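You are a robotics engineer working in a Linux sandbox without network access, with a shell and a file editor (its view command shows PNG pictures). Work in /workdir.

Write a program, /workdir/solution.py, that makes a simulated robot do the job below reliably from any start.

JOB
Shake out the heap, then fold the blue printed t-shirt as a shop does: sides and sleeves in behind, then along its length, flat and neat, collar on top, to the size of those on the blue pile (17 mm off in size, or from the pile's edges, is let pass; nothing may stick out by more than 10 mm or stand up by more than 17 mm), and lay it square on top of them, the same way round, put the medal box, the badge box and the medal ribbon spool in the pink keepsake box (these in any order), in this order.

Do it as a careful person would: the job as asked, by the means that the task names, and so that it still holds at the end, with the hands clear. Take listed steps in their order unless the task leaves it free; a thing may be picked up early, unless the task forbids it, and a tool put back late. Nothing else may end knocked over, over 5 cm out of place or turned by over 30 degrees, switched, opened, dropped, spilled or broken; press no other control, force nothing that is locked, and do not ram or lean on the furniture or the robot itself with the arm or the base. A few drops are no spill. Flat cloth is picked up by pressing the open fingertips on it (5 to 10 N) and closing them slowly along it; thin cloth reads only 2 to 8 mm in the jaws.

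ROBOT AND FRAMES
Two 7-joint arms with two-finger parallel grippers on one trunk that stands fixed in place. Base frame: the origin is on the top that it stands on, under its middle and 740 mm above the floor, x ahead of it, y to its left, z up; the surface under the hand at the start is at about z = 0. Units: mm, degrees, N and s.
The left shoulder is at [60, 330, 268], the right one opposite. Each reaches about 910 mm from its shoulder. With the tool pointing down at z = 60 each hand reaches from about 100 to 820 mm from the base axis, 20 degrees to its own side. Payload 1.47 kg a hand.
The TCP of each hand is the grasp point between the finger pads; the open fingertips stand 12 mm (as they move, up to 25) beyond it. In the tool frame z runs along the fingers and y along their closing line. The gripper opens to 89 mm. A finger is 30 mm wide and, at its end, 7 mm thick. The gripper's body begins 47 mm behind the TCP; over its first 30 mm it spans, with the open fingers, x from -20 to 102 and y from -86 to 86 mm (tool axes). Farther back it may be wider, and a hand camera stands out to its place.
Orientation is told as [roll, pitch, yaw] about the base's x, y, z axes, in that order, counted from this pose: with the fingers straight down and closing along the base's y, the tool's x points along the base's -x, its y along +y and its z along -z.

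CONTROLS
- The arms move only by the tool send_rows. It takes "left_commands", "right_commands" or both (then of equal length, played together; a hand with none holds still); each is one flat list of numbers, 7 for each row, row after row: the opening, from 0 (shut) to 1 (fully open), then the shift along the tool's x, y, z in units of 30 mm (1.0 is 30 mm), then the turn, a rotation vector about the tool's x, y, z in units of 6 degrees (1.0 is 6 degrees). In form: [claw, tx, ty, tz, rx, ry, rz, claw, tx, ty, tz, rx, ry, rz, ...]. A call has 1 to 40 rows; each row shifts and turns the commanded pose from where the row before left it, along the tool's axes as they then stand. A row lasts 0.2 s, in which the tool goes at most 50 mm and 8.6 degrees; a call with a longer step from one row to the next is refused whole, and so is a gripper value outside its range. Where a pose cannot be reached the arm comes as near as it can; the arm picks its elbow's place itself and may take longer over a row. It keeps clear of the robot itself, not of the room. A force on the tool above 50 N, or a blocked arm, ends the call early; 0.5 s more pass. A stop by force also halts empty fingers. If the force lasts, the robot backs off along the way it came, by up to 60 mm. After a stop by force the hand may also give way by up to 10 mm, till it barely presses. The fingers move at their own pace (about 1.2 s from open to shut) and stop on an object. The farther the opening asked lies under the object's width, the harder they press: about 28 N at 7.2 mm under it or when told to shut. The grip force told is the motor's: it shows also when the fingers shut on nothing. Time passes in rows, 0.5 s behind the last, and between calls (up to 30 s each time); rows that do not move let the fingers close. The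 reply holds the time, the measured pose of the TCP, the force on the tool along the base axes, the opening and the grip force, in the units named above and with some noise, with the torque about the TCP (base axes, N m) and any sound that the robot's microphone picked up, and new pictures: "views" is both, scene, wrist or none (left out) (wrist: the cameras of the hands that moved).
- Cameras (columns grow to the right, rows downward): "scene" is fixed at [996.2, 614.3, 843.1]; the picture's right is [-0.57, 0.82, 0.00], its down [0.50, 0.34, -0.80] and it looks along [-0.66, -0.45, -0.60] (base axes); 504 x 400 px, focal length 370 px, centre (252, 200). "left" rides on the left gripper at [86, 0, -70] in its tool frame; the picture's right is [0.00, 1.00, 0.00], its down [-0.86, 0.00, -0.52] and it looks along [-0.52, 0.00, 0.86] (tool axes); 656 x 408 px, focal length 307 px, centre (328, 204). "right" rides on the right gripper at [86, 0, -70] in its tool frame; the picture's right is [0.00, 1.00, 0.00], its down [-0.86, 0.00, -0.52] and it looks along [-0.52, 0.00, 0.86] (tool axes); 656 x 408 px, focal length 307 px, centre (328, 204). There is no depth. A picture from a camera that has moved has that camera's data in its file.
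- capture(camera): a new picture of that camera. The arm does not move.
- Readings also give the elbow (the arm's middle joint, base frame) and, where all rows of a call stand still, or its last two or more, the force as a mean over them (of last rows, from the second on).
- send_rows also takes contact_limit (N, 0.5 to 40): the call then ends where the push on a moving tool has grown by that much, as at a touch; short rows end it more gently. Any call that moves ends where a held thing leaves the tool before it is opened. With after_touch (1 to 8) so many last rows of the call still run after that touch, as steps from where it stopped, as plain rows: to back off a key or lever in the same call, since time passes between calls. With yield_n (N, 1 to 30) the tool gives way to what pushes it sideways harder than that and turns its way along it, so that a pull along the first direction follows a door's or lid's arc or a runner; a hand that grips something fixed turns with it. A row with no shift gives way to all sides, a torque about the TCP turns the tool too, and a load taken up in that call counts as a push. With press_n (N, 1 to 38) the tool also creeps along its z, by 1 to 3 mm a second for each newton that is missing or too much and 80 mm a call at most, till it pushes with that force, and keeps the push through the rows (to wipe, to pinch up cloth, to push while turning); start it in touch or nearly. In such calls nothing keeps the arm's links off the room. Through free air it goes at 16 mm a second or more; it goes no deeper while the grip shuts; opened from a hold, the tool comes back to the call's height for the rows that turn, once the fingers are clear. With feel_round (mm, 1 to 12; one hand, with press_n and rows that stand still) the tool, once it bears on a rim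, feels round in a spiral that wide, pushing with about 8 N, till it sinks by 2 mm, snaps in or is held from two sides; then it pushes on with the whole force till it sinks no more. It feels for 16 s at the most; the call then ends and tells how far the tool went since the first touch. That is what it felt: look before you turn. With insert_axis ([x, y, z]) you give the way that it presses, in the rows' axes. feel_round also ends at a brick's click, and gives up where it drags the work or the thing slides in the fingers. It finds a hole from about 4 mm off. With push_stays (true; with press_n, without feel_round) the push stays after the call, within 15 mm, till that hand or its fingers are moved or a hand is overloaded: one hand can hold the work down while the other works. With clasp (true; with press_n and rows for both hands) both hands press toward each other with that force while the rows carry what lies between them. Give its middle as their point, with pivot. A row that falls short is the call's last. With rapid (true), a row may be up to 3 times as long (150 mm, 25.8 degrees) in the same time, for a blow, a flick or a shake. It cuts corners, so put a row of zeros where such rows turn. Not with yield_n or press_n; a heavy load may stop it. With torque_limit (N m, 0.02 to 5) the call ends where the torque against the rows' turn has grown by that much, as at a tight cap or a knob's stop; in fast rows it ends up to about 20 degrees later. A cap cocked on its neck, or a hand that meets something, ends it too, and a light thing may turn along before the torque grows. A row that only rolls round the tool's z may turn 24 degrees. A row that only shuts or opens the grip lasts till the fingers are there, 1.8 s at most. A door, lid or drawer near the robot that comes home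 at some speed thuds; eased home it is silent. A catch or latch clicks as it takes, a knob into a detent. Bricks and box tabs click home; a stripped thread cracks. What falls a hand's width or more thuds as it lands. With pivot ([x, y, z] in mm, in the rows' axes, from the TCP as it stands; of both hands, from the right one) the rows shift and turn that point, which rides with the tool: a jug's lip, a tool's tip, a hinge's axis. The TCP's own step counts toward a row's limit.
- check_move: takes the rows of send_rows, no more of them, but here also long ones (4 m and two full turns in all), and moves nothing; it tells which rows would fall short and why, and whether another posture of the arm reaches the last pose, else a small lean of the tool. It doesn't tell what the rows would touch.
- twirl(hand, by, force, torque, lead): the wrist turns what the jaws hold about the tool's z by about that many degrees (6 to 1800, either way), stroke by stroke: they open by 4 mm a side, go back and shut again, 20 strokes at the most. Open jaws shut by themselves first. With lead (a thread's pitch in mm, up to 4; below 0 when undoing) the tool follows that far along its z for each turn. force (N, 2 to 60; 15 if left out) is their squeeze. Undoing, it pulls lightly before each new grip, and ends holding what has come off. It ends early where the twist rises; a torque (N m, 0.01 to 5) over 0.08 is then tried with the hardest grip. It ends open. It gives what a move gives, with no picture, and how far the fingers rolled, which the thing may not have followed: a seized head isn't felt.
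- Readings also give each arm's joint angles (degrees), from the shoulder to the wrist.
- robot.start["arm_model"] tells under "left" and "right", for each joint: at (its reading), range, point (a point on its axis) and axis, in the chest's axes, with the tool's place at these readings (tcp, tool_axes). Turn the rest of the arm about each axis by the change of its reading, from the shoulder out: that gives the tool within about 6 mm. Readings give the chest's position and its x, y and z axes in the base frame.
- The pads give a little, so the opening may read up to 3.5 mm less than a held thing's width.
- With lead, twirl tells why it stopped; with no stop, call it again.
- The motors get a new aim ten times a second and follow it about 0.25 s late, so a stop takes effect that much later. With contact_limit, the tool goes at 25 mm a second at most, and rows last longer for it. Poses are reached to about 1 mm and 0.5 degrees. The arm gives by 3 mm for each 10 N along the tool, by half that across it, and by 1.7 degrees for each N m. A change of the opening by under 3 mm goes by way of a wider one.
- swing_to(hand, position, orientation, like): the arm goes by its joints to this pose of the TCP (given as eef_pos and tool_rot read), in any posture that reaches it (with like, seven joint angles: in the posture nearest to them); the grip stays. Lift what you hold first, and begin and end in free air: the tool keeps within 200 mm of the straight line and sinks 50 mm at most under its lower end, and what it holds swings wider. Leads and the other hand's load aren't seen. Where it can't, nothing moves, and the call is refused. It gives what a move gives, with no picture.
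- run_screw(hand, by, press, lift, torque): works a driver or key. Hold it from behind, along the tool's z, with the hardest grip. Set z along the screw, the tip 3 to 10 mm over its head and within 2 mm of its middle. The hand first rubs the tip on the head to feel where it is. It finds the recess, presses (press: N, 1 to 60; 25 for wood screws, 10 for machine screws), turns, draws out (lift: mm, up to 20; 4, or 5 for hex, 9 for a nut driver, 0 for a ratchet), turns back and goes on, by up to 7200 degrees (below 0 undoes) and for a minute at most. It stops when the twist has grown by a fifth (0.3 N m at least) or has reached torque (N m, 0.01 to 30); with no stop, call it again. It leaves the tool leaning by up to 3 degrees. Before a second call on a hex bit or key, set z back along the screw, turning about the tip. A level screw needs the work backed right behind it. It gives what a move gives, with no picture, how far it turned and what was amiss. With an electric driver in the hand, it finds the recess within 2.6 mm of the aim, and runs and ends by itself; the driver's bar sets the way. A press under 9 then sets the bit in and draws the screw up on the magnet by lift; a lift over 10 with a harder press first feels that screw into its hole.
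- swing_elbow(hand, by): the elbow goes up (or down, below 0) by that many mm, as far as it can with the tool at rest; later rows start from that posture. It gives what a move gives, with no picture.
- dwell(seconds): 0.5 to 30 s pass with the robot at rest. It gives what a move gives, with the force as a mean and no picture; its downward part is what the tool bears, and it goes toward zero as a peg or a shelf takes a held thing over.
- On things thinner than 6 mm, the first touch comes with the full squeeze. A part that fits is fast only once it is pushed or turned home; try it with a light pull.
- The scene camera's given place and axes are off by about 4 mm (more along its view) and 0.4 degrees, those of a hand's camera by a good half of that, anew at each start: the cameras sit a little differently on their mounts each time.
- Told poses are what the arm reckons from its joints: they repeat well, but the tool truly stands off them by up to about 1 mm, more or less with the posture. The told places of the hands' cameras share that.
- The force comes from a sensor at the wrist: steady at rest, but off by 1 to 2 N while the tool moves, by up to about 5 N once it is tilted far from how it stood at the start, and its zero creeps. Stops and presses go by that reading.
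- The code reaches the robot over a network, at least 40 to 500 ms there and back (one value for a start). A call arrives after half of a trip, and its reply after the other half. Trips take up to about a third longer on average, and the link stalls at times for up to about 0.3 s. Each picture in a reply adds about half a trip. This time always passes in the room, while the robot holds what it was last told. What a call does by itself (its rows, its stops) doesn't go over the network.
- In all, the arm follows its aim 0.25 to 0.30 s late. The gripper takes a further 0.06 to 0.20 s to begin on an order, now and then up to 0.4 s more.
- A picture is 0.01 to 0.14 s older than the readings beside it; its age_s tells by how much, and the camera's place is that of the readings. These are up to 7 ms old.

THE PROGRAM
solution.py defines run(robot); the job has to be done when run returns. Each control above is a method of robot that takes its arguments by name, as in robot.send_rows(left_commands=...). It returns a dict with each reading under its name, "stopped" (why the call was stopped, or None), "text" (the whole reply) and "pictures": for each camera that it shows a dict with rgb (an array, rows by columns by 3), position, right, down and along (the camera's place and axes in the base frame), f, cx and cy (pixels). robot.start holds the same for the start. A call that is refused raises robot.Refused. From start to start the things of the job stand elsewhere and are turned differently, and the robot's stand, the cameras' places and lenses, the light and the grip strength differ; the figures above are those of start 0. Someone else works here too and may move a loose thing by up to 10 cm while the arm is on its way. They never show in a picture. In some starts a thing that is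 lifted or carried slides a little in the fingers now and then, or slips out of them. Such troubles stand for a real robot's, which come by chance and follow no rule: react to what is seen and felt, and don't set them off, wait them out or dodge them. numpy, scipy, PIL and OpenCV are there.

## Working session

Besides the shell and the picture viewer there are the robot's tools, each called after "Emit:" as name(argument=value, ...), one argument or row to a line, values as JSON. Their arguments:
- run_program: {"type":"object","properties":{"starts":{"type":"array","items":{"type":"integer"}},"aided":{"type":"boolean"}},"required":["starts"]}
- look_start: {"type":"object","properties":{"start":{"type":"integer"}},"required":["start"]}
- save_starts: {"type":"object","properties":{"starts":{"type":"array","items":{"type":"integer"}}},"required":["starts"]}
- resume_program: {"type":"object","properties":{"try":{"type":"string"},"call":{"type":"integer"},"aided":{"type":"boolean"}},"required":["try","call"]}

Start 0 reads:
time_s: 0.0
left_eef_pos: [385.7, 254.6, 288.8]
left_tool_rot: [-0.2, 0.1, 0.2]
left_wrist_force: [0.0, 0.0, 0.0]
left_ft_torque: [0.0, 0.0, 0.0]
left_gripper_width: 88.8
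left_grip_force: 0.0
left_joint angles: [35.1, -29.9, -17.8, 133.2, -8.9, 75.7, -158.1]
left_elbow: [-15.0, 402.1, 547.1]
right_eef_pos: [367.6, -135.0, 356.7]
right_tool_rot: [0.0, 0.0, 0.0]
right_wrist_force: [0.0, 0.0, 0.0]
right_ft_torque: [0.0, 0.0, 0.0]
right_gripper_width: 88.8
right_grip_force: 0.1
right_joint angles: [58.9, -23.7, -20.7, 117.2, -8.2, 85.2, -139.5]
right_elbow: [38.0, -402.3, 555.9]
chest position: [0.1, 0.1, 267.8]
chest axes: [[1.0, -0.0002, 0.0], [0.0002, 1.0, 0.0], [0.0, 0.0, 1.0]]
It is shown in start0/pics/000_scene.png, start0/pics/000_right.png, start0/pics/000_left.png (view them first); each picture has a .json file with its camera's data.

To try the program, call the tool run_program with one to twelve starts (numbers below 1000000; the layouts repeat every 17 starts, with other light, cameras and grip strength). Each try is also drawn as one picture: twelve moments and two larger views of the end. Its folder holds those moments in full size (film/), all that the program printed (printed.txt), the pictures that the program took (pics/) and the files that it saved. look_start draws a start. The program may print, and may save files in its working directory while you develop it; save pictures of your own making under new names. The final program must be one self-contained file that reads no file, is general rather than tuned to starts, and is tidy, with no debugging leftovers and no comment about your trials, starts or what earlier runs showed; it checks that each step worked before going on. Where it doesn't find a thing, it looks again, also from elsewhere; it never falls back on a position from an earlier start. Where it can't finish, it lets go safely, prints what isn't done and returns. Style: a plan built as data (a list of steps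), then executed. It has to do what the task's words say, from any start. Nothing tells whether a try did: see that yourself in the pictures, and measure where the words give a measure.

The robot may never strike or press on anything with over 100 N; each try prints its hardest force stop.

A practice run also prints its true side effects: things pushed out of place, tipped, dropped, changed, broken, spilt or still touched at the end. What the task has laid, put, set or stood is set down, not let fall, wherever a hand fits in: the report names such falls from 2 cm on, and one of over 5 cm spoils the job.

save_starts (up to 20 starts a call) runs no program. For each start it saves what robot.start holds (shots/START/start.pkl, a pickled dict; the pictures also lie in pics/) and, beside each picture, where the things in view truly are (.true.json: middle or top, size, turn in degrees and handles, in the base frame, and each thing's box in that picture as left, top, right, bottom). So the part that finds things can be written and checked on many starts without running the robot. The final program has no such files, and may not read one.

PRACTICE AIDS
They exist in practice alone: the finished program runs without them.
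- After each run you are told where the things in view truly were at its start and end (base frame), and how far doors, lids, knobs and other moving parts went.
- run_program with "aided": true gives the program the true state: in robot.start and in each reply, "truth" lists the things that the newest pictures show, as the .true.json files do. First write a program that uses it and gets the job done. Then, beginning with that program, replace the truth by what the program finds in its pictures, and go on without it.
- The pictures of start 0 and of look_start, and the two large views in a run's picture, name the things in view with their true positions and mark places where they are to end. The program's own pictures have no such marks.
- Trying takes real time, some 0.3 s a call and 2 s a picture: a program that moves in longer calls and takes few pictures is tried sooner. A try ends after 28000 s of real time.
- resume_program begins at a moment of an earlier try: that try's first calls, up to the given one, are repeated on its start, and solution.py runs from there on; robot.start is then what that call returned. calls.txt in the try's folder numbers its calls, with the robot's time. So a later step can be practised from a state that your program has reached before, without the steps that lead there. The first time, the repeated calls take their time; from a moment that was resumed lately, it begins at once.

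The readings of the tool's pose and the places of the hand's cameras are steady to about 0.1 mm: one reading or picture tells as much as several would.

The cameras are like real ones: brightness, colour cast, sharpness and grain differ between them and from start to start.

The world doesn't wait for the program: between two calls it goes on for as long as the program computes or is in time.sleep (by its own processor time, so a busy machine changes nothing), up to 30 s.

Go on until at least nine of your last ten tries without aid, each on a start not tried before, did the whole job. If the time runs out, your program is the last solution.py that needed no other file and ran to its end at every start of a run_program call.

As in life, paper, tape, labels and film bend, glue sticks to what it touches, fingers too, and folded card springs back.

```bash
cd /workdir; ls -laR . | head -50; nproc; free -g; python3 -c "import sys, numpy, scipy, cv2, PIL; print(sys.version, numpy.__version__, scipy.__version__, cv2.__version__, PIL.__version__)"; cat start0/pics/*.json
```

```text
.:
total 16
drwxr-xr-x  4 agent agent 4096 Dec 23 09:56 .
drwxr-xr-x 22 root  root  4096 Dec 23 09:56 ..
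drwxr-xr-x  2 agent agent 4096 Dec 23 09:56 pics
drwxr-xr-x  3 agent agent 4096 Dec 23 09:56 start0

./pics:
total 8
drwxr-xr-x 2 agent agent 4096 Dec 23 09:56 .
drwxr-xr-x 4 agent agent 4096 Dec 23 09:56 ..

./start0:
total 12
drwxr-xr-x 3 agent agent 4096 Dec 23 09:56 .
drwxr-xr-x 4 agent agent 4096 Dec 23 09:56 ..
drwxr-xr-x 2 agent agent 4096 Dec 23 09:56 pics

./start0/pics:
total 984
drwxr-xr-x 2 agent agent   4096 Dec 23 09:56 .
drwxr-xr-x 3 agent agent   4096 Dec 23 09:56 ..
-rw-r--r-- 1 agent agent    190 Jan  1  1970 000_left.json
-rw-r--r-- 1 agent agent 379692 Jan  1  1970 000_left.png
-rw-r--r-- 1 agent agent    194 Jan  1  1970 000_right.json
-rw-r--r-- 1 agent agent 298188 Jan  1  1970 000_right.png
-rw-r--r-- 1 agent agent    195 Jan  1  1970 000_scene.json
-rw-r--r-- 1 agent agent 306138 Jan  1  1970 000_scene.png
2
               total        used        free      shared  buff/cache   available
Mem:               3           0           3           0           0           3
Swap:              0           0           0
3.13.15 (main, Aug  5 2026, 12:25:43) [GCC 15.3.0] 2.3.5 1.16.1 4.12.0 12.3.0
{"position": [300.4, 254.7, 359.6], "right": [-0.0034, 1.0, -0.0024], "down": [0.8566, 0.0041, 0.516], "along": [0.516, -0.0003, -0.8566], "f": 306.8, "cx": 328.0, "cy": 204.0, "age_s": 0.1}{"position": [282.3, -136.5, 427.9], "right": [0.0012, 1.0, 0.0002], "down": [0.8553, -0.0011, 0.5181], "along": [0.5181, -0.0003, -0.8553], "f": 306.8, "cx": 328.0, "cy": 204.0, "age_s": 0.104}{"position": [996.2, 614.3, 843.1], "right": [-0.5669, 0.8238, 0.0], "down": [0.4969, 0.3419, -0.7976], "along": [-0.6571, -0.4522, -0.6031], "f": 370.4, "cx": 252.0, "cy": 200.0, "age_s": 0.083}
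```

View /workdir/start0/pics/000_scene.png

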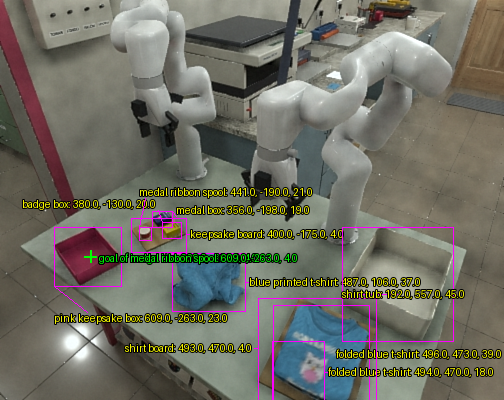

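View /workdir/start0/pics/000_right.png

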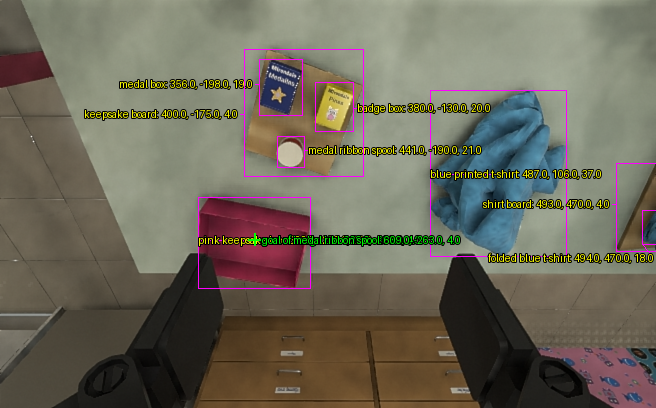

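View /workdir/start0/pics/000_left.png

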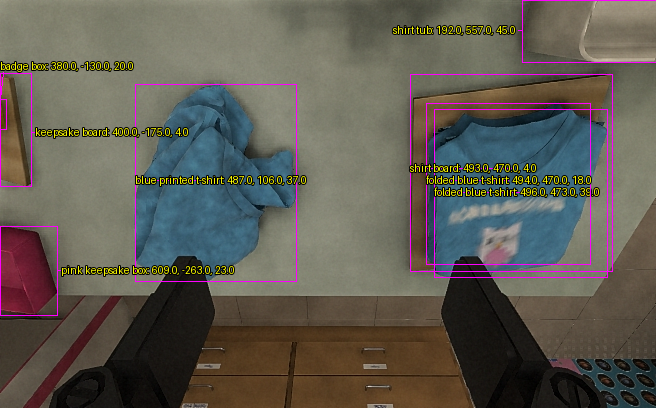

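Emit:
save_starts(
  starts=[0,1,2,3,4,5,6,7,8,9,10,11,12,13,14,15,16],
)

```text
shots/0: start.pkl, pics/000_scene.true.json, pics/000_right.true.json, pics/000_left.true.json
shots/1: start.pkl, pics/000_scene.true.json, pics/000_right.true.json, pics/000_left.true.json
shots/2: start.pkl, pics/000_scene.true.json, pics/000_right.true.json, pics/000_left.true.json
shots/3: start.pkl, pics/000_scene.true.json, pics/000_right.true.json, pics/000_left.true.json
shots/4: start.pkl, pics/000_scene.true.json, pics/000_right.true.json, pics/000_left.true.json
shots/5: start.pkl, pics/000_scene.true.json, pics/000_right.true.json, pics/000_left.true.json
shots/6: start.pkl, pics/000_scene.true.json, pics/000_right.true.json, pics/000_left.true.json
shots/7: start.pkl, pics/000_scene.true.json, pics/000_right.true.json, pics/000_left.true.json
shots/8: start.pkl, pics/000_scene.true.json, pics/000_right.true.json, pics/000_left.true.json
shots/9: start.pkl, pics/000_scene.true.json, pics/000_right.true.json, pics/000_left.true.json
shots/10: start.pkl, pics/000_scene.true.json, pics/000_right.true.json, pics/000_left.true.json
shots/11: start.pkl, pics/000_scene.true.json, pics/000_right.true.json, pics/000_left.true.json
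shots/12: start.pkl, pics/000_scene.true.json, pics/000_right.true.json, pics/000_left.true.json
shots/13: start.pkl, pics/000_scene.true.json, pics/000_right.true.json, pics/000_left.true.json
shots/14: start.pkl, pics/000_scene.true.json, pics/000_right.true.json, pics/000_left.true.json
shots/15: start.pkl, pics/000_scene.true.json, pics/000_right.true.json, pics/000_left.true.json
shots/16: start.pkl, pics/000_scene.true.json, pics/000_right.true.json, pics/000_left.true.json
```

Emit:
look_start(
  start=1,
)

```text
time_s: 0.0
left_eef_pos: [363.4, 143.5, 323.4]
left_tool_rot: [0.0, 0.0, -0.1]
left_wrist_force: [0.0, 0.0, 0.0]
left_ft_torque: [0.0, 0.0, 0.0]
left_gripper_width: 88.8
left_grip_force: 0.0
left_joint angles: [61.5, -26.6, -23.6, 124.3, -10.5, 80.5, -138.2]
left_elbow: [37.1, 416.9, 552.0]
right_eef_pos: [368.6, -131.6, 370.0]
right_tool_rot: [0.0, 0.0, 0.0]
right_wrist_force: [0.0, 0.0, 0.0]
right_ft_torque: [0.0, 0.0, 0.0]
right_gripper_width: 88.8
right_grip_force: 0.1
right_joint angles: [58.0, -22.5, -19.7, 114.2, -7.4, 87.1, -139.9]
right_elbow: [40.1, -396.0, 558.2]
chest position: [0.2, -0.1, 268.0]
chest axes: [[1.0, -0.0002, 0.0], [0.0002, 1.0, 0.0], [0.0, 0.0, 1.0]]
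pictures: runs/002_start1/pics/000_scene.png, runs/002_start1/pics/000_right.png, runs/002_start1/pics/000_left.png
```

```bash
cd /workdir; ls shots/0 shots/0/pics; cat shots/0/pics/000_scene.true.json; python3 -c "
import pickle
s=pickle.load(open('shots/0/start.pkl','rb'))
for k,v in s.items():
    if k=='pictures':
        for c,p in v.items(): print(c,{a:(b if a!='rgb' else b.shape) for a,b in p.items()})
    else: print(k,repr(v))
"
```

```text
shots/0:
pics
start.pkl

shots/0/pics:
000_left.json
000_left.png
000_left.true.json
000_right.json
000_right.png
000_right.true.json
000_scene.json
000_scene.png
000_scene.true.json
{"time_s": 0.0, "things": [{"name": "blue printed t-shirt", "centre": [487.0, 106.0, 37.0], "corners": [[578.0, 151.0, 23.0], [444.0, 211.0, 6.0], [362.0, 135.0, 3.0], [487.0, 19.0, 6.0]], "top_z": 117.0, "own_corners": [[480.0, 64.0, 1.0], [461.0, 114.0, 2.0], [485.0, 208.0, 1.0], [546.0, 67.0, 1.0]], "lies_open": 0.19, "neck": [469.0, 148.0, 41.0], "box": [172, 253, 245, 311]}, {"name": "medal box", "centre": [356.0, -198.0, 19.0], "size": [40.0, 55.0, 22.0], "yaw": 70.0, "tilt": 0, "foot_top_z": [8.0, 30.0], "box": [152, 211, 172, 227]}, {"name": "keepsake box", "top": [609.0, -263.0, 4.0], "size": [124.0, 164.0], "yaw": -13.0}, {"name": "badge box", "centre": [380.0, -130.0, 20.0], "size": [36.0, 50.0, 24.0], "yaw": 70.0, "tilt": 0, "foot_top_z": [8.0, 32.0], "box": [162, 222, 181, 238]}, {"name": "medal ribbon spool", "centre": [441.0, -190.0, 21.0], "size": [36.0, 36.0, 26.0], "yaw": 70.0, "tilt": 0, "foot_top_z": [8.0, 34.0], "box": [139, 227, 151, 240]}, {"name": "folded blue t-shirt", "centre": [496.0, 473.0, 39.0], "size": [189.0, 229.0, 21.0], "yaw": 98.0, "tilt": 0, "foot_top_z": [29.0, 50.0], "box": [273, 305, 369, 400]}, {"name":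 "keepsake board", "centre": [400.0, -175.0, 4.0], "size": [130.0, 140.0, 8.0], "yaw": 70.0, "tilt": 0, "foot_top_z": [0.0, 8.0], "box": [131, 218, 186, 252]}, {"name": "folded blue t-shirt", "centre": [494.0, 470.0, 18.0], "size": [189.0, 229.0, 21.0], "yaw": 96.0, "tilt": 0, "foot_top_z": [8.0, 29.0], "box": [272, 341, 324, 400]}, {"name": "shirt board", "centre": [493.0, 470.0, 4.0], "size": [210.0, 260.0, 8.0], "yaw": 97.0, "tilt": 0, "foot_top_z": [0.0, 8.0], "box": [258, 298, 376, 400]}, {"name": "pink keepsake box", "centre": [609.0, -263.0, 23.0], "size": [130.0, 170.0, 45.0], "yaw": -13.0, "tilt": 0, "foot_top_z": [0.0, 45.0], "box": [54, 227, 121, 286]}, {"name": "shirt tub", "centre": [192.0, 557.0, 45.0], "size": [215.0, 275.0, 90.0], "yaw": 90.0, "tilt": 0, "foot_top_z": [0.0, 90.0], "box": [342, 227, 453, 341]}]}stopped None
text 'time_s: 0.0\nleft_eef_pos: [385.7, 254.6, 288.8]\nleft_tool_rot: [-0.2, 0.1, 0.2]\nleft_wrist_force: [0.0, 0.0, 0.0]\nleft_ft_torque: [0.0, 0.0, 0.0]\nleft_gripper_width: 88.8\nleft_grip_force: 0.0\nleft_joint angles: [35.1, -29.9, -17.8, 133.2, -8.9, 75.7, -158.1]\nleft_elbow: [-15.0, 402.1, 547.1]\nright_eef_pos: [367.6, -135.0, 356.7]\nright_tool_rot: [0.0, 0.0, 0.0]\nright_wrist_force: [0.0, 0.0, 0.0]\nright_ft_torque: [0.0, 0.0, 0.0]\nright_gripper_width: 88.8\nright_grip_force: 0.1\nright_joint angles: [58.9, -23.7, -20.7, 117.2, -8.2, 85.2, -139.5]\nright_elbow: [38.0, -402.3, 555.9]\nchest position: [0.1, 0.1, 267.8]\nchest axes: [[1.0, -0.0002, 0.0], [0.0002, 1.0, 0.0], [0.0, 0.0, 1.0]]'
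time_s 0.0
left_eef_pos [385.7, 254.6, 288.8]
left_tool_rot [-0.2, 0.1, 0.2]
left_wrist_force [0.0, 0.0, 0.0]
left_ft_torque [0.0, 0.0, 0.0]
left_gripper_width 88.8
left_grip_force 0.0
left_joint angles [35.1, -29.9, -17.8, 133.2, -8.9, 75.7, -158.1]
left_elbow [-15.0, 402.1, 547.1]
right_eef_pos [367.6, -135.0, 356.7]
right_tool_rot [0.0, 0.0, 0.0]
right_wrist_force [0.0, 0.0, 0.0]
right_ft_torque [0.0, 0.0, 0.0]
right_gripper_width 88.8
right_grip_force 0.1
right_joint angles [58.9, -23.7, -20.7, 117.2, -8.2, 85.2, -139.5]
right_elbow [38.0, -402.3, 555.9]
chest position [0.1, 0.1, 267.8]
chest axes [[1.0, -0.0002, 0.0], [0.0002, 1.0, 0.0], [0.0, 0.0, 1.0]]
scene {'position': array([996.2, 614.3, 843.1]), 'right': array([-0.5669,  0.8238,  0.    ]), 'down': array([ 0.4969,  0.3419, -0.7976]), 'along': array([-0.6571, -0.4522, -0.6031]), 'f': 370.4, 'cx': 252.0, 'cy': 200.0, 'age_s': 0.083, 'rgb': (400, 504, 3)}
right {'position': array([ 282.3, -136.5,  427.9]), 'right': array([1.2e-03, 1.0e+00, 2.0e-04]), 'down': array([ 0.8553, -0.0011,  0.5181]), 'along': array([ 5.181e-01, -3.000e-04, -8.553e-01]), 'f': 306.8, 'cx': 328.0, 'cy': 204.0, 'age_s': 0.104, 'rgb': (408, 656, 3)}
left {'position': array([300.4, 254.7, 359.6]), 'right': array([-0.0034,  1.    , -0.0024]), 'down': array([0.8566, 0.0041, 0.516 ]), 'along': array([ 5.160e-01, -3.000e-04, -8.566e-01]), 'f': 306.8, 'cx': 328.0, 'cy': 204.0, 'age_s': 0.1, 'rgb': (408, 656, 3)}
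arm_model {'left': {'at': [35.06, -29.89, -17.83, 133.24, -8.85, 75.69, -158.08], 'range': [[-175.0, 175.0], [-116.0, 118.0], [-175.0, 175.0], [-3.0, 181.0], [-175.0, 175.0], [-95.0, 178.0], [-175.0, 175.0]], 'point': [[60.0, 330.0, 0.0], [60.0, 330.0, 0.0], [-59.5, 413.9, 254.1], [-14.8, 402.1, 279.0], [315.5, 283.5, 268.0], [315.5, 283.5, 268.0], [385.9, 255.2, 171.0]], 'axis': [[0.0, 0.0, -1.0], [0.5744, 0.8186, 0.0], [0.408, -0.2863, -0.867], [0.3295, 0.9317, -0.1526], [-0.8998, 0.3588, 0.2483], [0.3696, 0.9292, -0.0036], [0.0024, 0.0029, 1.0]], 'slides': [False, False, False, False, False, False, False], 'tcp': [385.5, 254.7, 21.2], 'tool_axes': [[-1.0, -0.004, 0.0025], [-0.004, 1.0, -0.0029], [-0.0024, -0.0029, -1.0]]}, 'right': {'at': [58.9, -23.66, -20.68, 117.19, -8.17, 85.17, -139.47], 'range': [[-175.0, 175.0], [-116.0, 118.0], [-175.0, 175.0], [-3.0, 181.0], [-175.0, 175.0], [-95.0, 178.0], [-175.0, 175.0]], 'point': [[60.0, -330.0, 0.0], [60.0, -330.0, 0.0], [-0.7, -430.7, 268.4], [38.4, -401.8, 288.1], [309.9, -184.2, 335.6], [309.9, -184.2, 335.6], [367.6, -134.8, 238.6]], 'axis': [[0.0, 0.0, 1.0], [-0.8563, 0.5165, 0.0], [-0.2073, -0.3437, 0.9159], [-0.634, 0.7602, 0.1417], [0.7574, 0.6474, -0.0845], [-0.6498, 0.7601, 0.0001], [-0.0003, -0.0002, -1.0]], 'slides': [False, False, False, False, False, False, False], 'tcp': [367.6, -134.8, 88.8], 'tool_axes': [[-1.0, 0.0002, 0.0003], [0.0002, 1.0, -0.0002], [-0.0003, -0.0002, -1.0]]}}
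```

```bash
cd /workdir; mkdir -p dev; cat > dev/mont.py <<'E'
import pickle,numpy as np,cv2
for cam in ['scene','left','right']:
    ims=[]
    for i in range(17):
        s=pickle.load(open(f'shots/{i}/start.pkl','rb'))
        im=s['pictures'][cam]['rgb'].copy()
        cv2.putText(im,str(i),(5,25),0,0.9,(255,255,0),2)
        ims.append(im)
    ims.append(np.zeros_like(ims[0]))
    for h in range(2):
        rows=[np.hstack(ims[h*9+r*3:h*9+r*3+3]) for r in range(3)]
        cv2.imwrite(f'dev/m_{cam}{h}.png',np.vstack(rows)[...,::-1])
E
python3 dev/mont.py
```

```text
(no output)
```

View /workdir/dev/m_scene0.png

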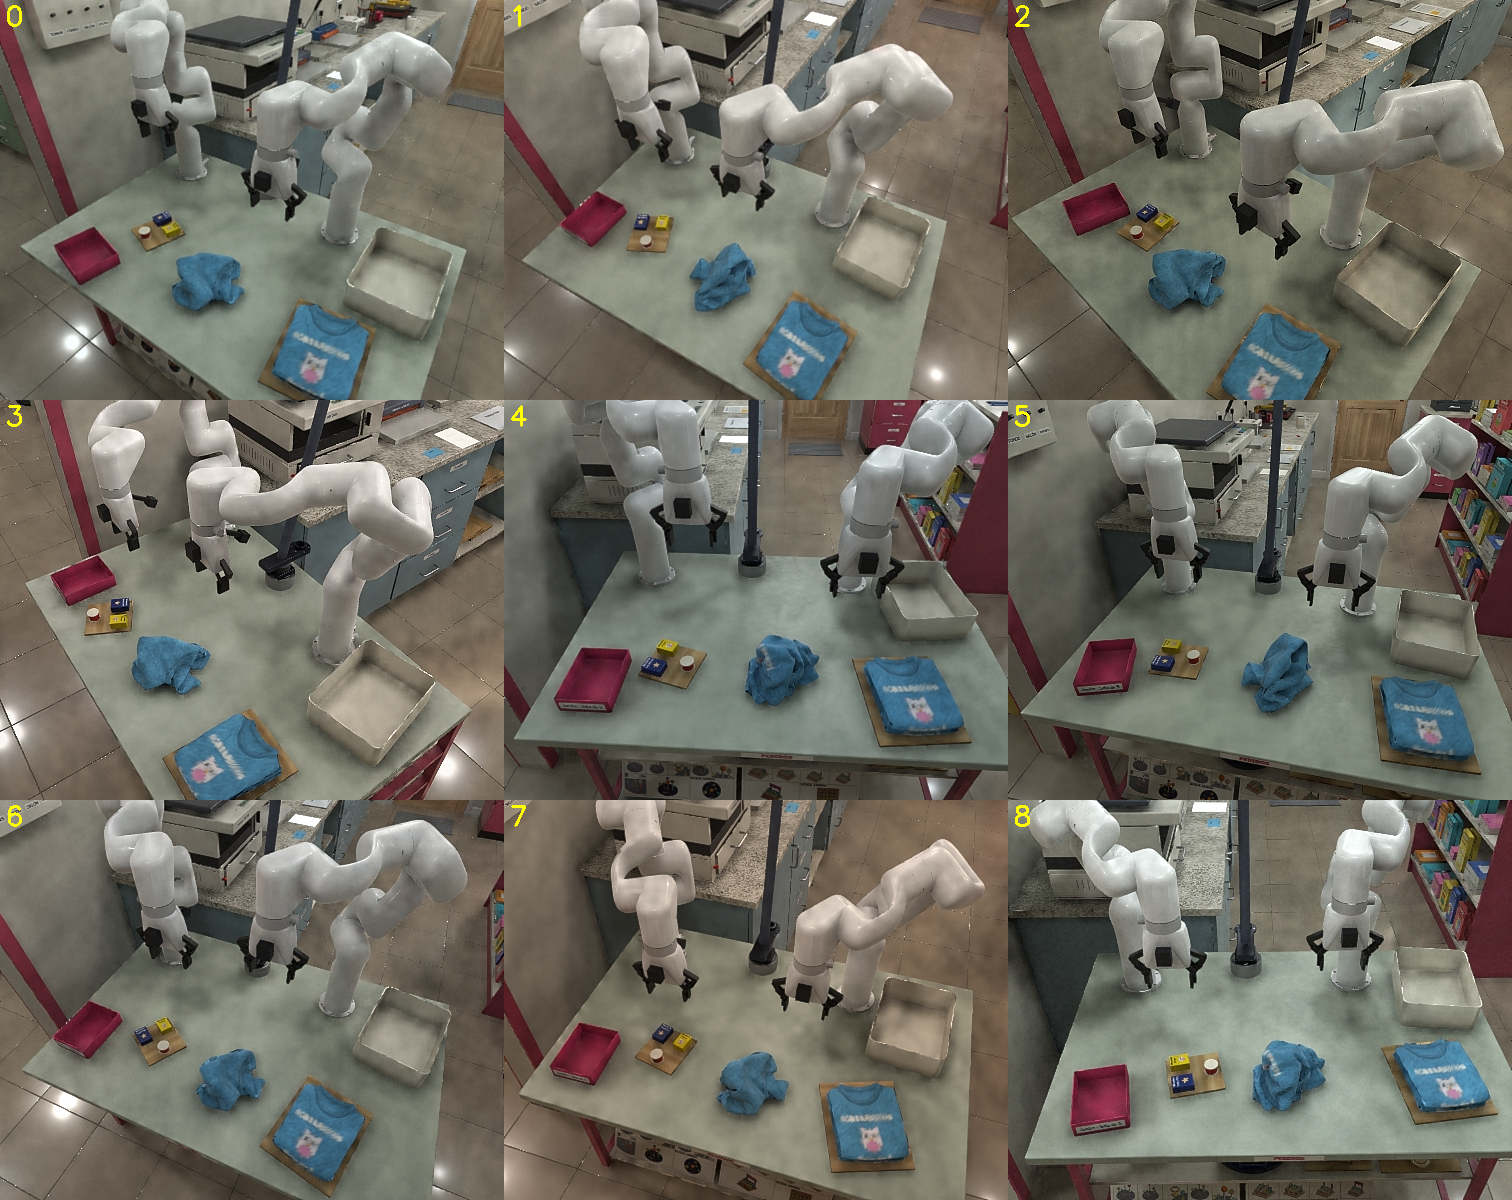

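View /workdir/dev/m_scene1.png

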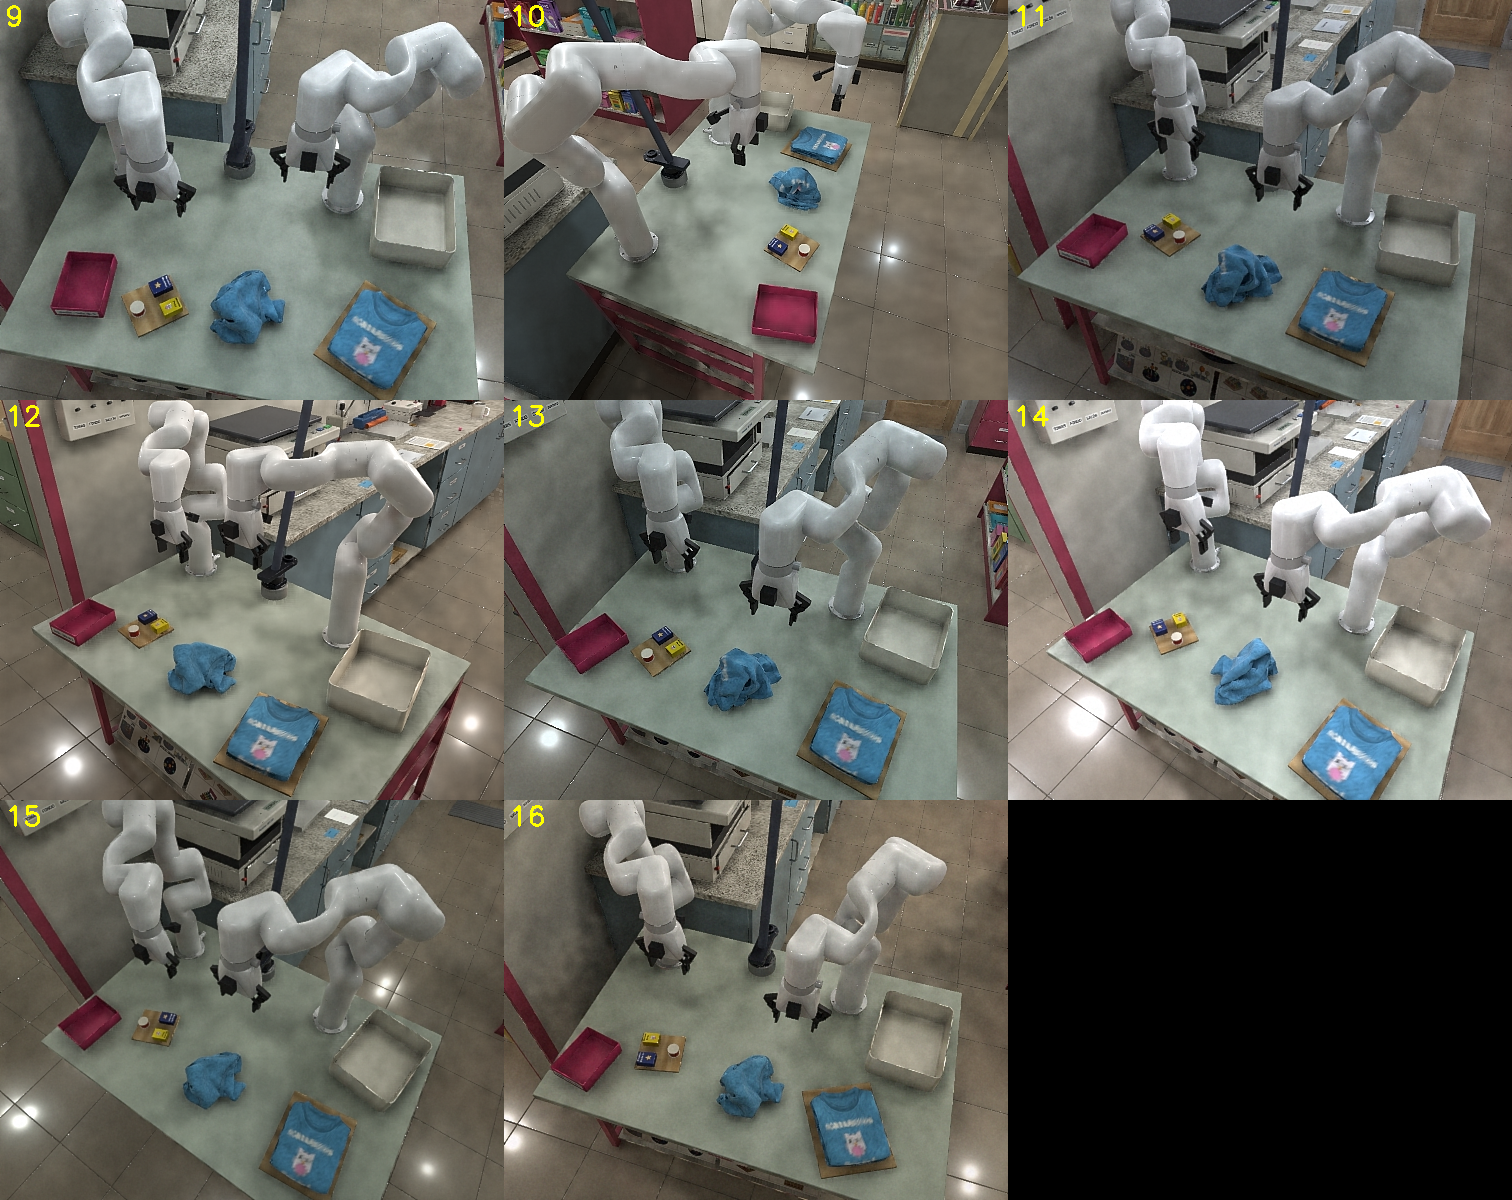

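```bash
cd /workdir; cat > dev/tab.py <<'E'
import json,pickle,numpy as np
for i in range(17):
    T={}
    for cam in ['scene','left','right']:
        for t in json.load(open(f'shots/{i}/pics/000_{cam}.true.json'))['things']:
            k=t['name']
            if k=='folded blue t-shirt': k+=str(int(t['centre'][2]>28))
            T[k]=t
    s=T['blue printed t-shirt']
    print(i,'heap',s['centre'],s['top_z'],s['lies_open'],'neck',s['neck'],'own',s['own_corners'])
    print('    ',' | '.join(f"{n} {[int(v) for v in T[k]['centre']]} {int(T[k]['yaw'])}" for k,n in [('folded blue t-shirt1','top'),('folded blue t-shirt0','low'),('shirt board','brd'),('shirt tub','tub'),('pink keepsake box','pink'),('keepsake board','kb'),('medal box','med'),('badge box','bad'),('medal ribbon spool','spo')] if k in T))
    if i<3: print([ (k,T[k].get('size')) for k in T])
E
python3 dev/tab.py
```

```text
0 heap [487.0, 106.0, 37.0] 117.0 0.19 neck [469.0, 148.0, 41.0] own [[480.0, 64.0, 1.0], [461.0, 114.0, 2.0], [485.0, 208.0, 1.0], [546.0, 67.0, 1.0]]
     top [496, 473, 39] 98 | low [494, 470, 18] 96 | brd [493, 470, 4] 97 | tub [192, 557, 45] 90 | pink [609, -263, 23] -13 | kb [400, -175, 4] 70 | med [356, -198, 19] 70 | bad [380, -130, 20] 70 | spo [441, -190, 21] 70
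[('blue printed t-shirt', None), ('medal box', [40.0, 55.0, 22.0]), ('keepsake box', [124.0, 164.0]), ('badge box', [36.0, 50.0, 24.0]), ('medal ribbon spool', [36.0, 36.0, 26.0]), ('folded blue t-shirt1', [189.0, 229.0, 21.0]), ('keepsake board', [130.0, 140.0, 8.0]), ('folded blue t-shirt0', [189.0, 229.0, 21.0]), ('shirt board', [210.0, 260.0, 8.0]), ('pink keepsake box', [130.0, 170.0, 45.0]), ('shirt tub', [215.0, 275.0, 90.0])]
1 heap [453.0, 123.0, 37.0] 116.0 0.19 neck [471.0, 81.0, 39.0] own [[460.0, 166.0, 1.0], [479.0, 116.0, 2.0], [455.0, 21.0, 1.0], [394.0, 162.0, 1.0]]
     top [535, 414, 39] 82 | low [532, 411, 18] 80 | brd [531, 412, 4] 81 | kb [424, -189, 4] 114 | med [408, -236, 19] 114 | bad [378, -170, 20] 114 | spo [464, -171, 21] 114
[('blue printed t-shirt', None), ('medal box', [40.0, 55.0, 22.0]), ('keepsake box', [124.0, 164.0]), ('badge box', [36.0, 50.0, 24.0]), ('medal ribbon spool', [36.0, 36.0, 26.0]), ('keepsake board', [130.0, 140.0, 8.0]), ('folded blue t-shirt1', [189.0, 229.0, 21.0]), ('folded blue t-shirt0', [189.0, 229.0, 21.0]), ('shirt board', [210.0, 260.0, 8.0])]
2 heap [487.0, 106.0, 37.0] 117.0 0.19 neck [469.0, 148.0, 41.0] own [[480.0, 64.0, 1.0], [461.0, 114.0, 2.0], [485.0, 208.0, 1.0], [546.0, 67.0, 1.0]]
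     top [504, 444, 39] 100 | low [502, 441, 18] 99 | brd [501, 442, 4] 100 | pink [500, -309, 23] -105 | kb [433, -132, 4] 98 | med [404, -172, 19] 98 | bad [395, -101, 20] 98 | spo [477, -126, 21] 98
[('blue printed t-shirt', None), ('medal box', [40.0, 55.0, 22.0]), ('keepsake box', [124.0, 164.0]), ('badge box', [36.0, 50.0, 24.0]), ('medal ribbon spool', [36.0, 36.0, 26.0]), ('folded blue t-shirt1', [189.0, 229.0, 21.0]), ('keepsake board', [130.0, 140.0, 8.0]), ('folded blue t-shirt0', [189.0, 229.0, 21.0]), ('shirt board', [210.0, 260.0, 8.0]), ('pink keepsake box', [130.0, 170.0, 45.0])]
3 heap [487.0, 106.0, 37.0] 117.0 0.19 neck [469.0, 148.0, 41.0] own [[480.0, 64.0, 1.0], [461.0, 114.0, 2.0], [485.0, 208.0, 1.0], [546.0, 67.0, 1.0]]
     top [512, 456, 39] 88 | low [509, 453, 18] 87 | pink [538, -368, 23] 91 | kb [537, -176, 4] 61 | med [490, -191, 19] 61 | bad [525, -128, 20] 61 | spo [576, -197, 21] 61
4 heap [475.0, 102.0, 33.0] 113.0 0.2 neck [383.0, 126.0, 2.0] own [[555.0, 110.0, 2.0], [482.0, 93.0, 1.0], [429.0, 202.0, 1.0], [531.0, 32.0, 1.0]]
     top [537, 420, 39] 97 | low [535, 417, 18] 95 | brd [534, 418, 4] 96 | pink [536, -364, 23] 90 | kb [461, -183, 4] 164 | med [486, -226, 19] 164 | bad [417, -206, 20] 164 | spo [473, -141, 21] 164
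5 heap [453.0, 123.0, 37.0] 116.0 0.19 neck [471.0, 81.0, 39.0] own [[460.0, 166.0, 1.0], [479.0, 116.0, 2.0], [455.0, 21.0, 1.0], [394.0, 162.0, 1.0]]
     top [522, 477, 39] 93 | low [519, 474, 18] 92 | brd [519, 475, 4] 93 | pink [522, -357, 23] 108 | kb [443, -178, 4] -178 | med [480, -211, 19] -178 | bad [408, -213, 20] -178 | spo [441, -134, 21] -178
6 heap [487.0, 107.0, 37.0] 117.0 0.19 neck [469.0, 148.0, 41.0] own [[480.0, 64.0, 1.0], [461.0, 114.0, 2.0], [485.0, 209.0, 1.0], [546.0, 68.0, 1.0]]
     top [524, 399, 39] 78 | low [521, 397, 18] 77 | kb [442, -162, 4] 147 | med [454, -211, 19] 147 | bad [393, -172, 20] 147 | spo [466, -125, 21] 147
7 heap [487.0, 106.0, 37.0] 117.0 0.19 neck [469.0, 148.0, 41.0] own [[480.0, 64.0, 1.0], [461.0, 114.0, 2.0], [485.0, 208.0, 1.0], [546.0, 67.0, 1.0]]
     top [507, 437, 39] 110 | low [505, 433, 18] 109 | brd [504, 434, 4] 110 | pink [530, -376, 23] 91 | kb [435, -167, 4] 78 | med [395, -196, 19] 78 | bad [409, -125, 20] 78 | spo [478, -176, 21] 78
8 heap [475.0, 102.0, 33.0] 113.0 0.2 neck [383.0, 126.0, 2.0] own [[555.0, 110.0, 2.0], [482.0, 93.0, 1.0], [429.0, 202.0, 1.0], [531.0, 32.0, 1.0]]
     top [485, 494, 39] 98 | low [483, 490, 18] 97 | brd [482, 491, 4] 97 | pink [548, -352, 23] 101 | kb [457, -132, 4] -168 | med [499, -158, 19] -168 | bad [429, -173, 20] -168 | spo [448, -89, 21] -168
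9 heap [487.0, 106.0, 37.0] 117.0 0.19 neck [469.0, 148.0, 41.0] own [[480.0, 64.0, 1.0], [461.0, 114.0, 2.0], [485.0, 208.0, 1.0], [546.0, 67.0, 1.0]]
     top [504, 452, 39] 64 | pink [496, -318, 23] 97 | kb [513, -125, 4] 38 | med [464, -120, 19] 38 | bad [520, -76, 20] 38 | spo [541, -159, 21] 38
10 heap [475.0, 102.0, 33.0] 113.0 0.2 neck [383.0, 126.0, 2.0] own [[555.0, 110.0, 2.0], [482.0, 93.0, 1.0], [429.0, 202.0, 1.0], [531.0, 32.0, 1.0]]
     top [495, 401, 39] 82 | low [492, 398, 18] 81 | brd [491, 399, 4] 81 | kb [538, -153, 4] 75 | med [496, -179, 19] 75 | bad [515, -109, 20] 75 | spo [581, -165, 21] 75
11 heap [475.0, 102.0, 33.0] 113.0 0.2 neck [383.0, 126.0, 2.0] own [[555.0, 110.0, 2.0], [482.0, 93.0, 1.0], [429.0, 202.0, 1.0], [531.0, 32.0, 1.0]]
     top [477, 399, 39] 85 | low [474, 396, 18] 84 | brd [473, 397, 4] 84 | pink [503, -375, 23] 88 | kb [379, -180, 4] 161 | med [403, -223, 19] 161 | bad [334, -200, 20] 161 | spo [393, -138, 21] 161
12 heap [487.0, 106.0, 37.0] 117.0 0.19 neck [469.0, 148.0, 41.0] own [[480.0, 64.0, 1.0], [461.0, 114.0, 2.0], [485.0, 208.0, 1.0], [546.0, 67.0, 1.0]]
     pink [578, -362, 23] 98 | kb [456, -188, 4] 85 | med [419, -221, 19] 85 | bad [425, -149, 20] 85 | spo [500, -192, 21] 85
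13 heap [475.0, 102.0, 33.0] 113.0 0.2 neck [383.0, 126.0, 2.0] own [[555.0, 110.0, 2.0], [482.0, 93.0, 1.0], [429.0, 202.0, 1.0], [531.0, 32.0, 1.0]]
     top [516, 442, 39] 81 | low [513, 440, 18] 79 | brd [512, 441, 4] 80 | pink [521, -379, 23] 67 | kb [463, -175, 4] 65 | med [417, -193, 19] 65 | bad [447, -128, 20] 65 | spo [503, -194, 21] 65
14 heap [453.0, 123.0, 37.0] 116.0 0.19 neck [471.0, 81.0, 39.0] own [[460.0, 166.0, 1.0], [479.0, 116.0, 2.0], [455.0, 21.0, 1.0], [394.0, 162.0, 1.0]]
     top [526, 483, 39] 80 | low [523, 480, 18] 78 | brd [522, 481, 4] 79 | kb [431, -185, 4] 148 | med [444, -233, 19] 148 | bad [383, -195, 20] 148 | spo [454, -148, 21] 148
15 heap [487.0, 107.0, 37.0] 117.0 0.19 neck [469.0, 148.0, 41.0] own [[480.0, 64.0, 1.0], [461.0, 114.0, 2.0], [485.0, 209.0, 1.0], [546.0, 68.0, 1.0]]
     pink [551, -392, 23] 85 | kb [433, -187, 4] 21 | med [387, -168, 19] 21 | bad [454, -142, 20] 21 | spo [449, -228, 21] 21
16 heap [487.0, 106.0, 37.0] 117.0 0.19 neck [469.0, 148.0, 41.0] own [[480.0, 64.0, 1.0], [461.0, 114.0, 2.0], [485.0, 208.0, 1.0], [546.0, 67.0, 1.0]]
     top [516, 420, 39] 117 | low [515, 416, 18] 116 | brd [514, 417, 4] 116 | pink [548, -392, 23] 79 | kb [450, -193, 4] -167 | med [492, -218, 19] -167 | bad [422, -234, 20] -167 | spo [440, -150, 21] -167
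```

```bash
cd /workdir; cat > dev/base.py <<'E'
import time
import numpy as np
import cv2
from scipy.spatial.transform import Rotation as Rot

DOWN = np.diag([-1.0, 1.0, -1.0])
HANDS = ("left", "right")


def orient(roll=0.0, pitch=0.0, yaw=0.0):
    return Rot.from_euler("xyz", [roll, pitch, yaw], degrees=True).as_matrix() @ DOWN


def angles(R):
    return Rot.from_matrix(R @ DOWN.T).as_euler("xyz", degrees=True)


class Rig:
    def __init__(self, robot):
        self.robot = robot
        self.last = robot.start
        self.pos, self.rot, self.claw = {}, {}, {}
        for h in HANDS:
            self.sync(h)
            w = self.last[h + "_gripper_width"]
            self.claw[h] = 0.0 if self.last[h + "_grip_force"] > 5 else min(1.0, w / 88.8)

    def sync(self, h):
        self.pos[h] = np.array(self.last[h + "_eef_pos"], float)
        self.rot[h] = orient(*self.last[h + "_tool_rot"])

    def rows(self, h, poses):
        p, R, out = self.pos[h], self.rot[h], []
        for q, S, c in poses:
            out += [float(c), *(R.T @ (q - p) / 30), *(np.degrees(Rot.from_matrix(R.T @ S).as_rotvec()) / 6)]
            p, R = q, S
        return [float(v) for v in out]

    def play(self, tracks, **kw):
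        n = len(next(iter(tracks.values())))
        views = kw.pop("views", None)
        for i in range(0, n, 40):
            args = {h + "_commands": self.rows(h, t[i:i + 40]) for h, t in tracks.items()}
            if views and i + 40 >= n:
                args["views"] = views
            self.last = self.robot.send_rows(**args, **kw)
            for h, t in tracks.items():
                self.pos[h], self.rot[h], self.claw[h] = t[i:i + 40][-1]
                if self.last["stopped"] or "press_n" in kw:
                    self.sync(h)
            if self.last["stopped"]:
                print("stopped:", self.last["stopped"])
                break
        return self.last

    def path(self, *legs, step=45.0, turn=8.0, **kw):
        hands = [h for h in HANDS if any(h in leg for leg in legs)]
        now = {h: (self.pos[h], self.rot[h], self.claw[h]) for h in hands}
        tracks = {h: [] for h in hands}
        for leg in legs:
            goal, n = {}, leg.get("n", 1)
            for h in hands:
                g = tuple(leg.get(h, ())) + (None,) * 3
                goal[h] = tuple(now[h][k] if g[k] is None else np.array(g[k], float) for k in range(3))
                rv = Rot.from_matrix(now[h][1].T @ goal[h][1]).as_rotvec()
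                n = max(n, int(np.ceil(np.linalg.norm(goal[h][0] - now[h][0]) / leg.get("step", step) - 1e-6)),
                        int(np.ceil(np.degrees(np.linalg.norm(rv)) / turn - 1e-6)))
            for h in hands:
                (p, R, c), (q, S, d) = now[h], goal[h]
                rv = Rot.from_matrix(R.T @ S).as_rotvec()
                for k in range(1, n + 1):
                    tracks[h].append((p + (q - p) * k / n, R @ Rot.from_rotvec(rv * k / n).as_matrix(), float(c + (d - c) * k / n)))
            now = goal
        return self.play(tracks, **kw)


def show(g, tag=""):
    r = g.last
    print(tag, "t", r["time_s"], *[f"| {h[0]} {r[h+'_eef_pos']} {r[h+'_tool_rot']} F{r[h+'_wrist_force']} w{r[h+'_gripper_width']} g{r[h+'_grip_force']}" for h in HANDS], "wall", round(time.time() - T0, 1))
    for t in (r.get("truth") or []):
        if isinstance(t, dict) and t.get("name") == "blue printed t-shirt":
            print("   ", t)
T0 = time.time()
E
cat > dev/e1.py <<'E'

def run(robot):
    import os
    print(os.getcwd(), os.listdir('.'), os.path.exists('/workdir/dev/base.py'))
    g = Rig(robot)
    print(type(robot.start.get('truth')), str(robot.start.get('truth'))[:300])
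    r = g.path({"left": ((400, 200, 480), orient(0, 25, 0)), "right": ((400, -150, 480), orient(0, 25, 0))}, views="both")
    show(g, "look")
    print(r["text"]); print(r.keys())
    g.path({"left": ((470, 110, 200), orient(0, 0, 0), 0.7), "right": ((300, -300, 400), orient(0, 0, 0))})
    show(g, "above")
    g.path({"left": ((470, 110, 50),)})
    show(g, "down")
    g.path({"left": (None, None, 0.0), "n": 8})
    show(g, "shut")
    g.path({"left": ((450, 110, 560),), "right": ((300, -300, 300), orient(0, -30, 60))}, views="both")
    show(g, "up")
    print(g.last["text"])
E
cat dev/base.py dev/e1.py > solution.py
```

```text
(no output)
```

Emit:
run_program(
  starts=[0],
  aided=true,
)

```text
start 0: the program ran to its end; ended at 14 s after 5 calls; force stops 0; side effects: leavers tee is still touched; picture: runs/003_start0/film.png
truly, at the start (base frame, mm): blue printed t-shirt middle [487.0, 106.0, 37.0], its own corners (two of the hem, then the upper outer ends) [[480.0, 64.0, 1.0], [461.0, 114.0, 2.0], [485.0, 208.0, 1.0], [546.0, 67.0, 1.0]], the middle of its top edge [469.0, 148.0, 41.0], 19% lying open; medal box middle [356.0, -198.0, 19.0], turned 70.0 degrees; keepsake box top [609.0, -263.0, 4.0], turned -13.0 degrees; badge box middle [380.0, -130.0, 20.0], turned 70.0 degrees; medal ribbon spool middle [441.0, -190.0, 21.0], turned 70.0 degrees; folded blue t-shirt middle [496.0, 473.0, 39.0], turned 98.0 degrees; keepsake board middle [400.0, -175.0, 4.0], turned 70.0 degrees; folded blue t-shirt middle [494.0, 470.0, 18.0], turned 96.0 degrees; shirt board middle [493.0, 470.0, 4.0], turned 97.0 degrees; pink keepsake box middle [609.0, -263.0, 23.0], turned -13.0 degrees; shirt tub middle [192.0, 557.0, 45.0], turned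 90.0 degrees
truly, at the end (base frame, mm): blue printed t-shirt middle [461.0, 109.0, 475.0], its own corners (two of the hem, then the upper outer ends) [[379.0, 106.0, 328.0], [411.0, 114.0, 392.0], [467.0, 178.0, 446.0], [539.0, 97.0, 378.0]], the middle of its top edge [444.0, 119.0, 520.0], 14% lying open; medal box middle [356.0, -198.0, 19.0], turned 70.0 degrees; keepsake box top [609.0, -263.0, 4.0], turned -13.0 degrees; badge box middle [380.0, -130.0, 20.0], turned 70.0 degrees; medal ribbon spool middle [441.0, -190.0, 21.0], turned 70.0 degrees; keepsake board middle [400.0, -175.0, 4.0], turned 70.0 degrees; pink keepsake box middle [609.0, -263.0, 23.0], turned -13.0 degrees
': 0.19, 'neck': [469.0, 148.0, 41.0]}
down t 6.0 | l [469.9, 110.8, 50.3] [0.1, 0.2, 0.3] F[0.1, -0.2, 1.3] w62.4 g0.2 | r [299.9, -299.2, 400.1] [0.0, -0.1, 0.0] F[-0.3, 0.2, 0.1] w88.8 g0.1 wall 12.5
    {'name': 'blue printed t-shirt', 'centre': [485.0, 106.0, 26.0], 'corners': [[584.0, 94.0, 11.0], [443.0, 214.0, 6.0], [362.0, 135.0, 3.0], [488.0, 18.0, 6.0]], 'top_z': 93.0, 'own_corners': [[480.0, 64.0, 1.0], [462.0, 115.0, 2.0], [485.0, 212.0, 1.0], [546.0, 67.0, 1.0]], 'lies_open': 0.2, 'neck': [465.0, 149.0, 22.0]}
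shut t 10.1 | l [469.9, 110.4, 50.6] [0.2, 0.0, 0.0] F[0.2, 0.3, 1.0] w10.4 g27.3 | r [299.9, -299.2, 400.1] [0.0, -0.1, 0.0] F[-0.4, 0.2, -0.2] w88.8 g0.0 wall 47.8
    {'name': 'blue printed t-shirt', 'centre': [485.0, 106.0, 25.0], 'corners': [[584.0, 99.0, 10.0], [441.0, 199.0, 7.0], [360.0, 130.0, 5.0], [491.0, 15.0, 7.0]], 'top_z': 91.0, 'own_corners': [[480.0, 62.0, 1.0], [461.0, 110.0, 1.0], [485.0, 207.0, 12.0], [546.0, 67.0, 2.0]], 'lies_open': 0.19, 'neck': [464.0, 120.0, 19.0]}
up t 13.4 | l [449.6, 110.2, 552.9] [0.0, 0.0, -0.2] F[0.5, 0.0, -0.5] w9.9 g26.4 | r [300.2, -299.3, 299.7] [0.1, -30.3, 60.1] F[-1.1, -0.2, -0.3] w88.8 g0.1 wall 79.4
    {'name': 'blue printed t-shirt', 'centre': [461.0, 109.0, 475.0], 'corners': [[528.0, 166.0, 490.0], [372.0, 187.0, 450.0], [361.0, 108.0, 355.0], [536.0, 62.0, 378.0]], 'top_z': 571.0, 'own_corners': [[378.0, 106.0, 328.0], [411.0, 114.0, 392.0], [467.0, 178.0, 445.0], [537.0, 97.0, 378.0]], 'lies_open': 0.15, 'neck': [444.0, 119.0, 520.0]}
time_s: 13.4
left_eef_pos: [449.6, 110.2, 552.9]
left_tool_rot: [0.0, 0.0, -0.2]
left_wrist_force: [0.5, 0.0, -0.5]
left_ft_torque: [0.03, 0.07, 0.01]
left_gripper_width: 9.9
left_grip_force: 26.4
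left_joint angles: [34.1, 25.6, -14.4, 21.7, 8.4, 133.0, -153.4]
left_elbow: [210.1, 244.1, 510.2]
left hand out of reach, approached as far as the arm can: row 12 (row 12: the arm is stretched; short by 8.0 mm and 0.0 degrees)
right_eef_pos: [300.2, -299.3, 299.7]
right_tool_rot: [0.1, -30.3, 60.1]
right_wrist_force: [-1.1, -0.2, -0.3]
right_ft_torque: [0.06, -0.18, -0.07]
right_gripper_width: 88.8
right_grip_force: 0.1
right_joint angles: [89.8, -115.9, -31.7, 150.5, -49.6, 109.0, -175.6]
right_elbow: [85.9, -613.0, 180.1]
left joints allow a turn about the tool's z of: [20.0, -330.0]
right joints allow a turn about the tool's z of: [360.0, 0.0]
chest position: [0.1, 0.1, 267.8]
chest axes: [[1.0, 0.0001, 0.0], [-0.0001, 1.0, 0.0], [0.0, 0.0, 1.0]]
```

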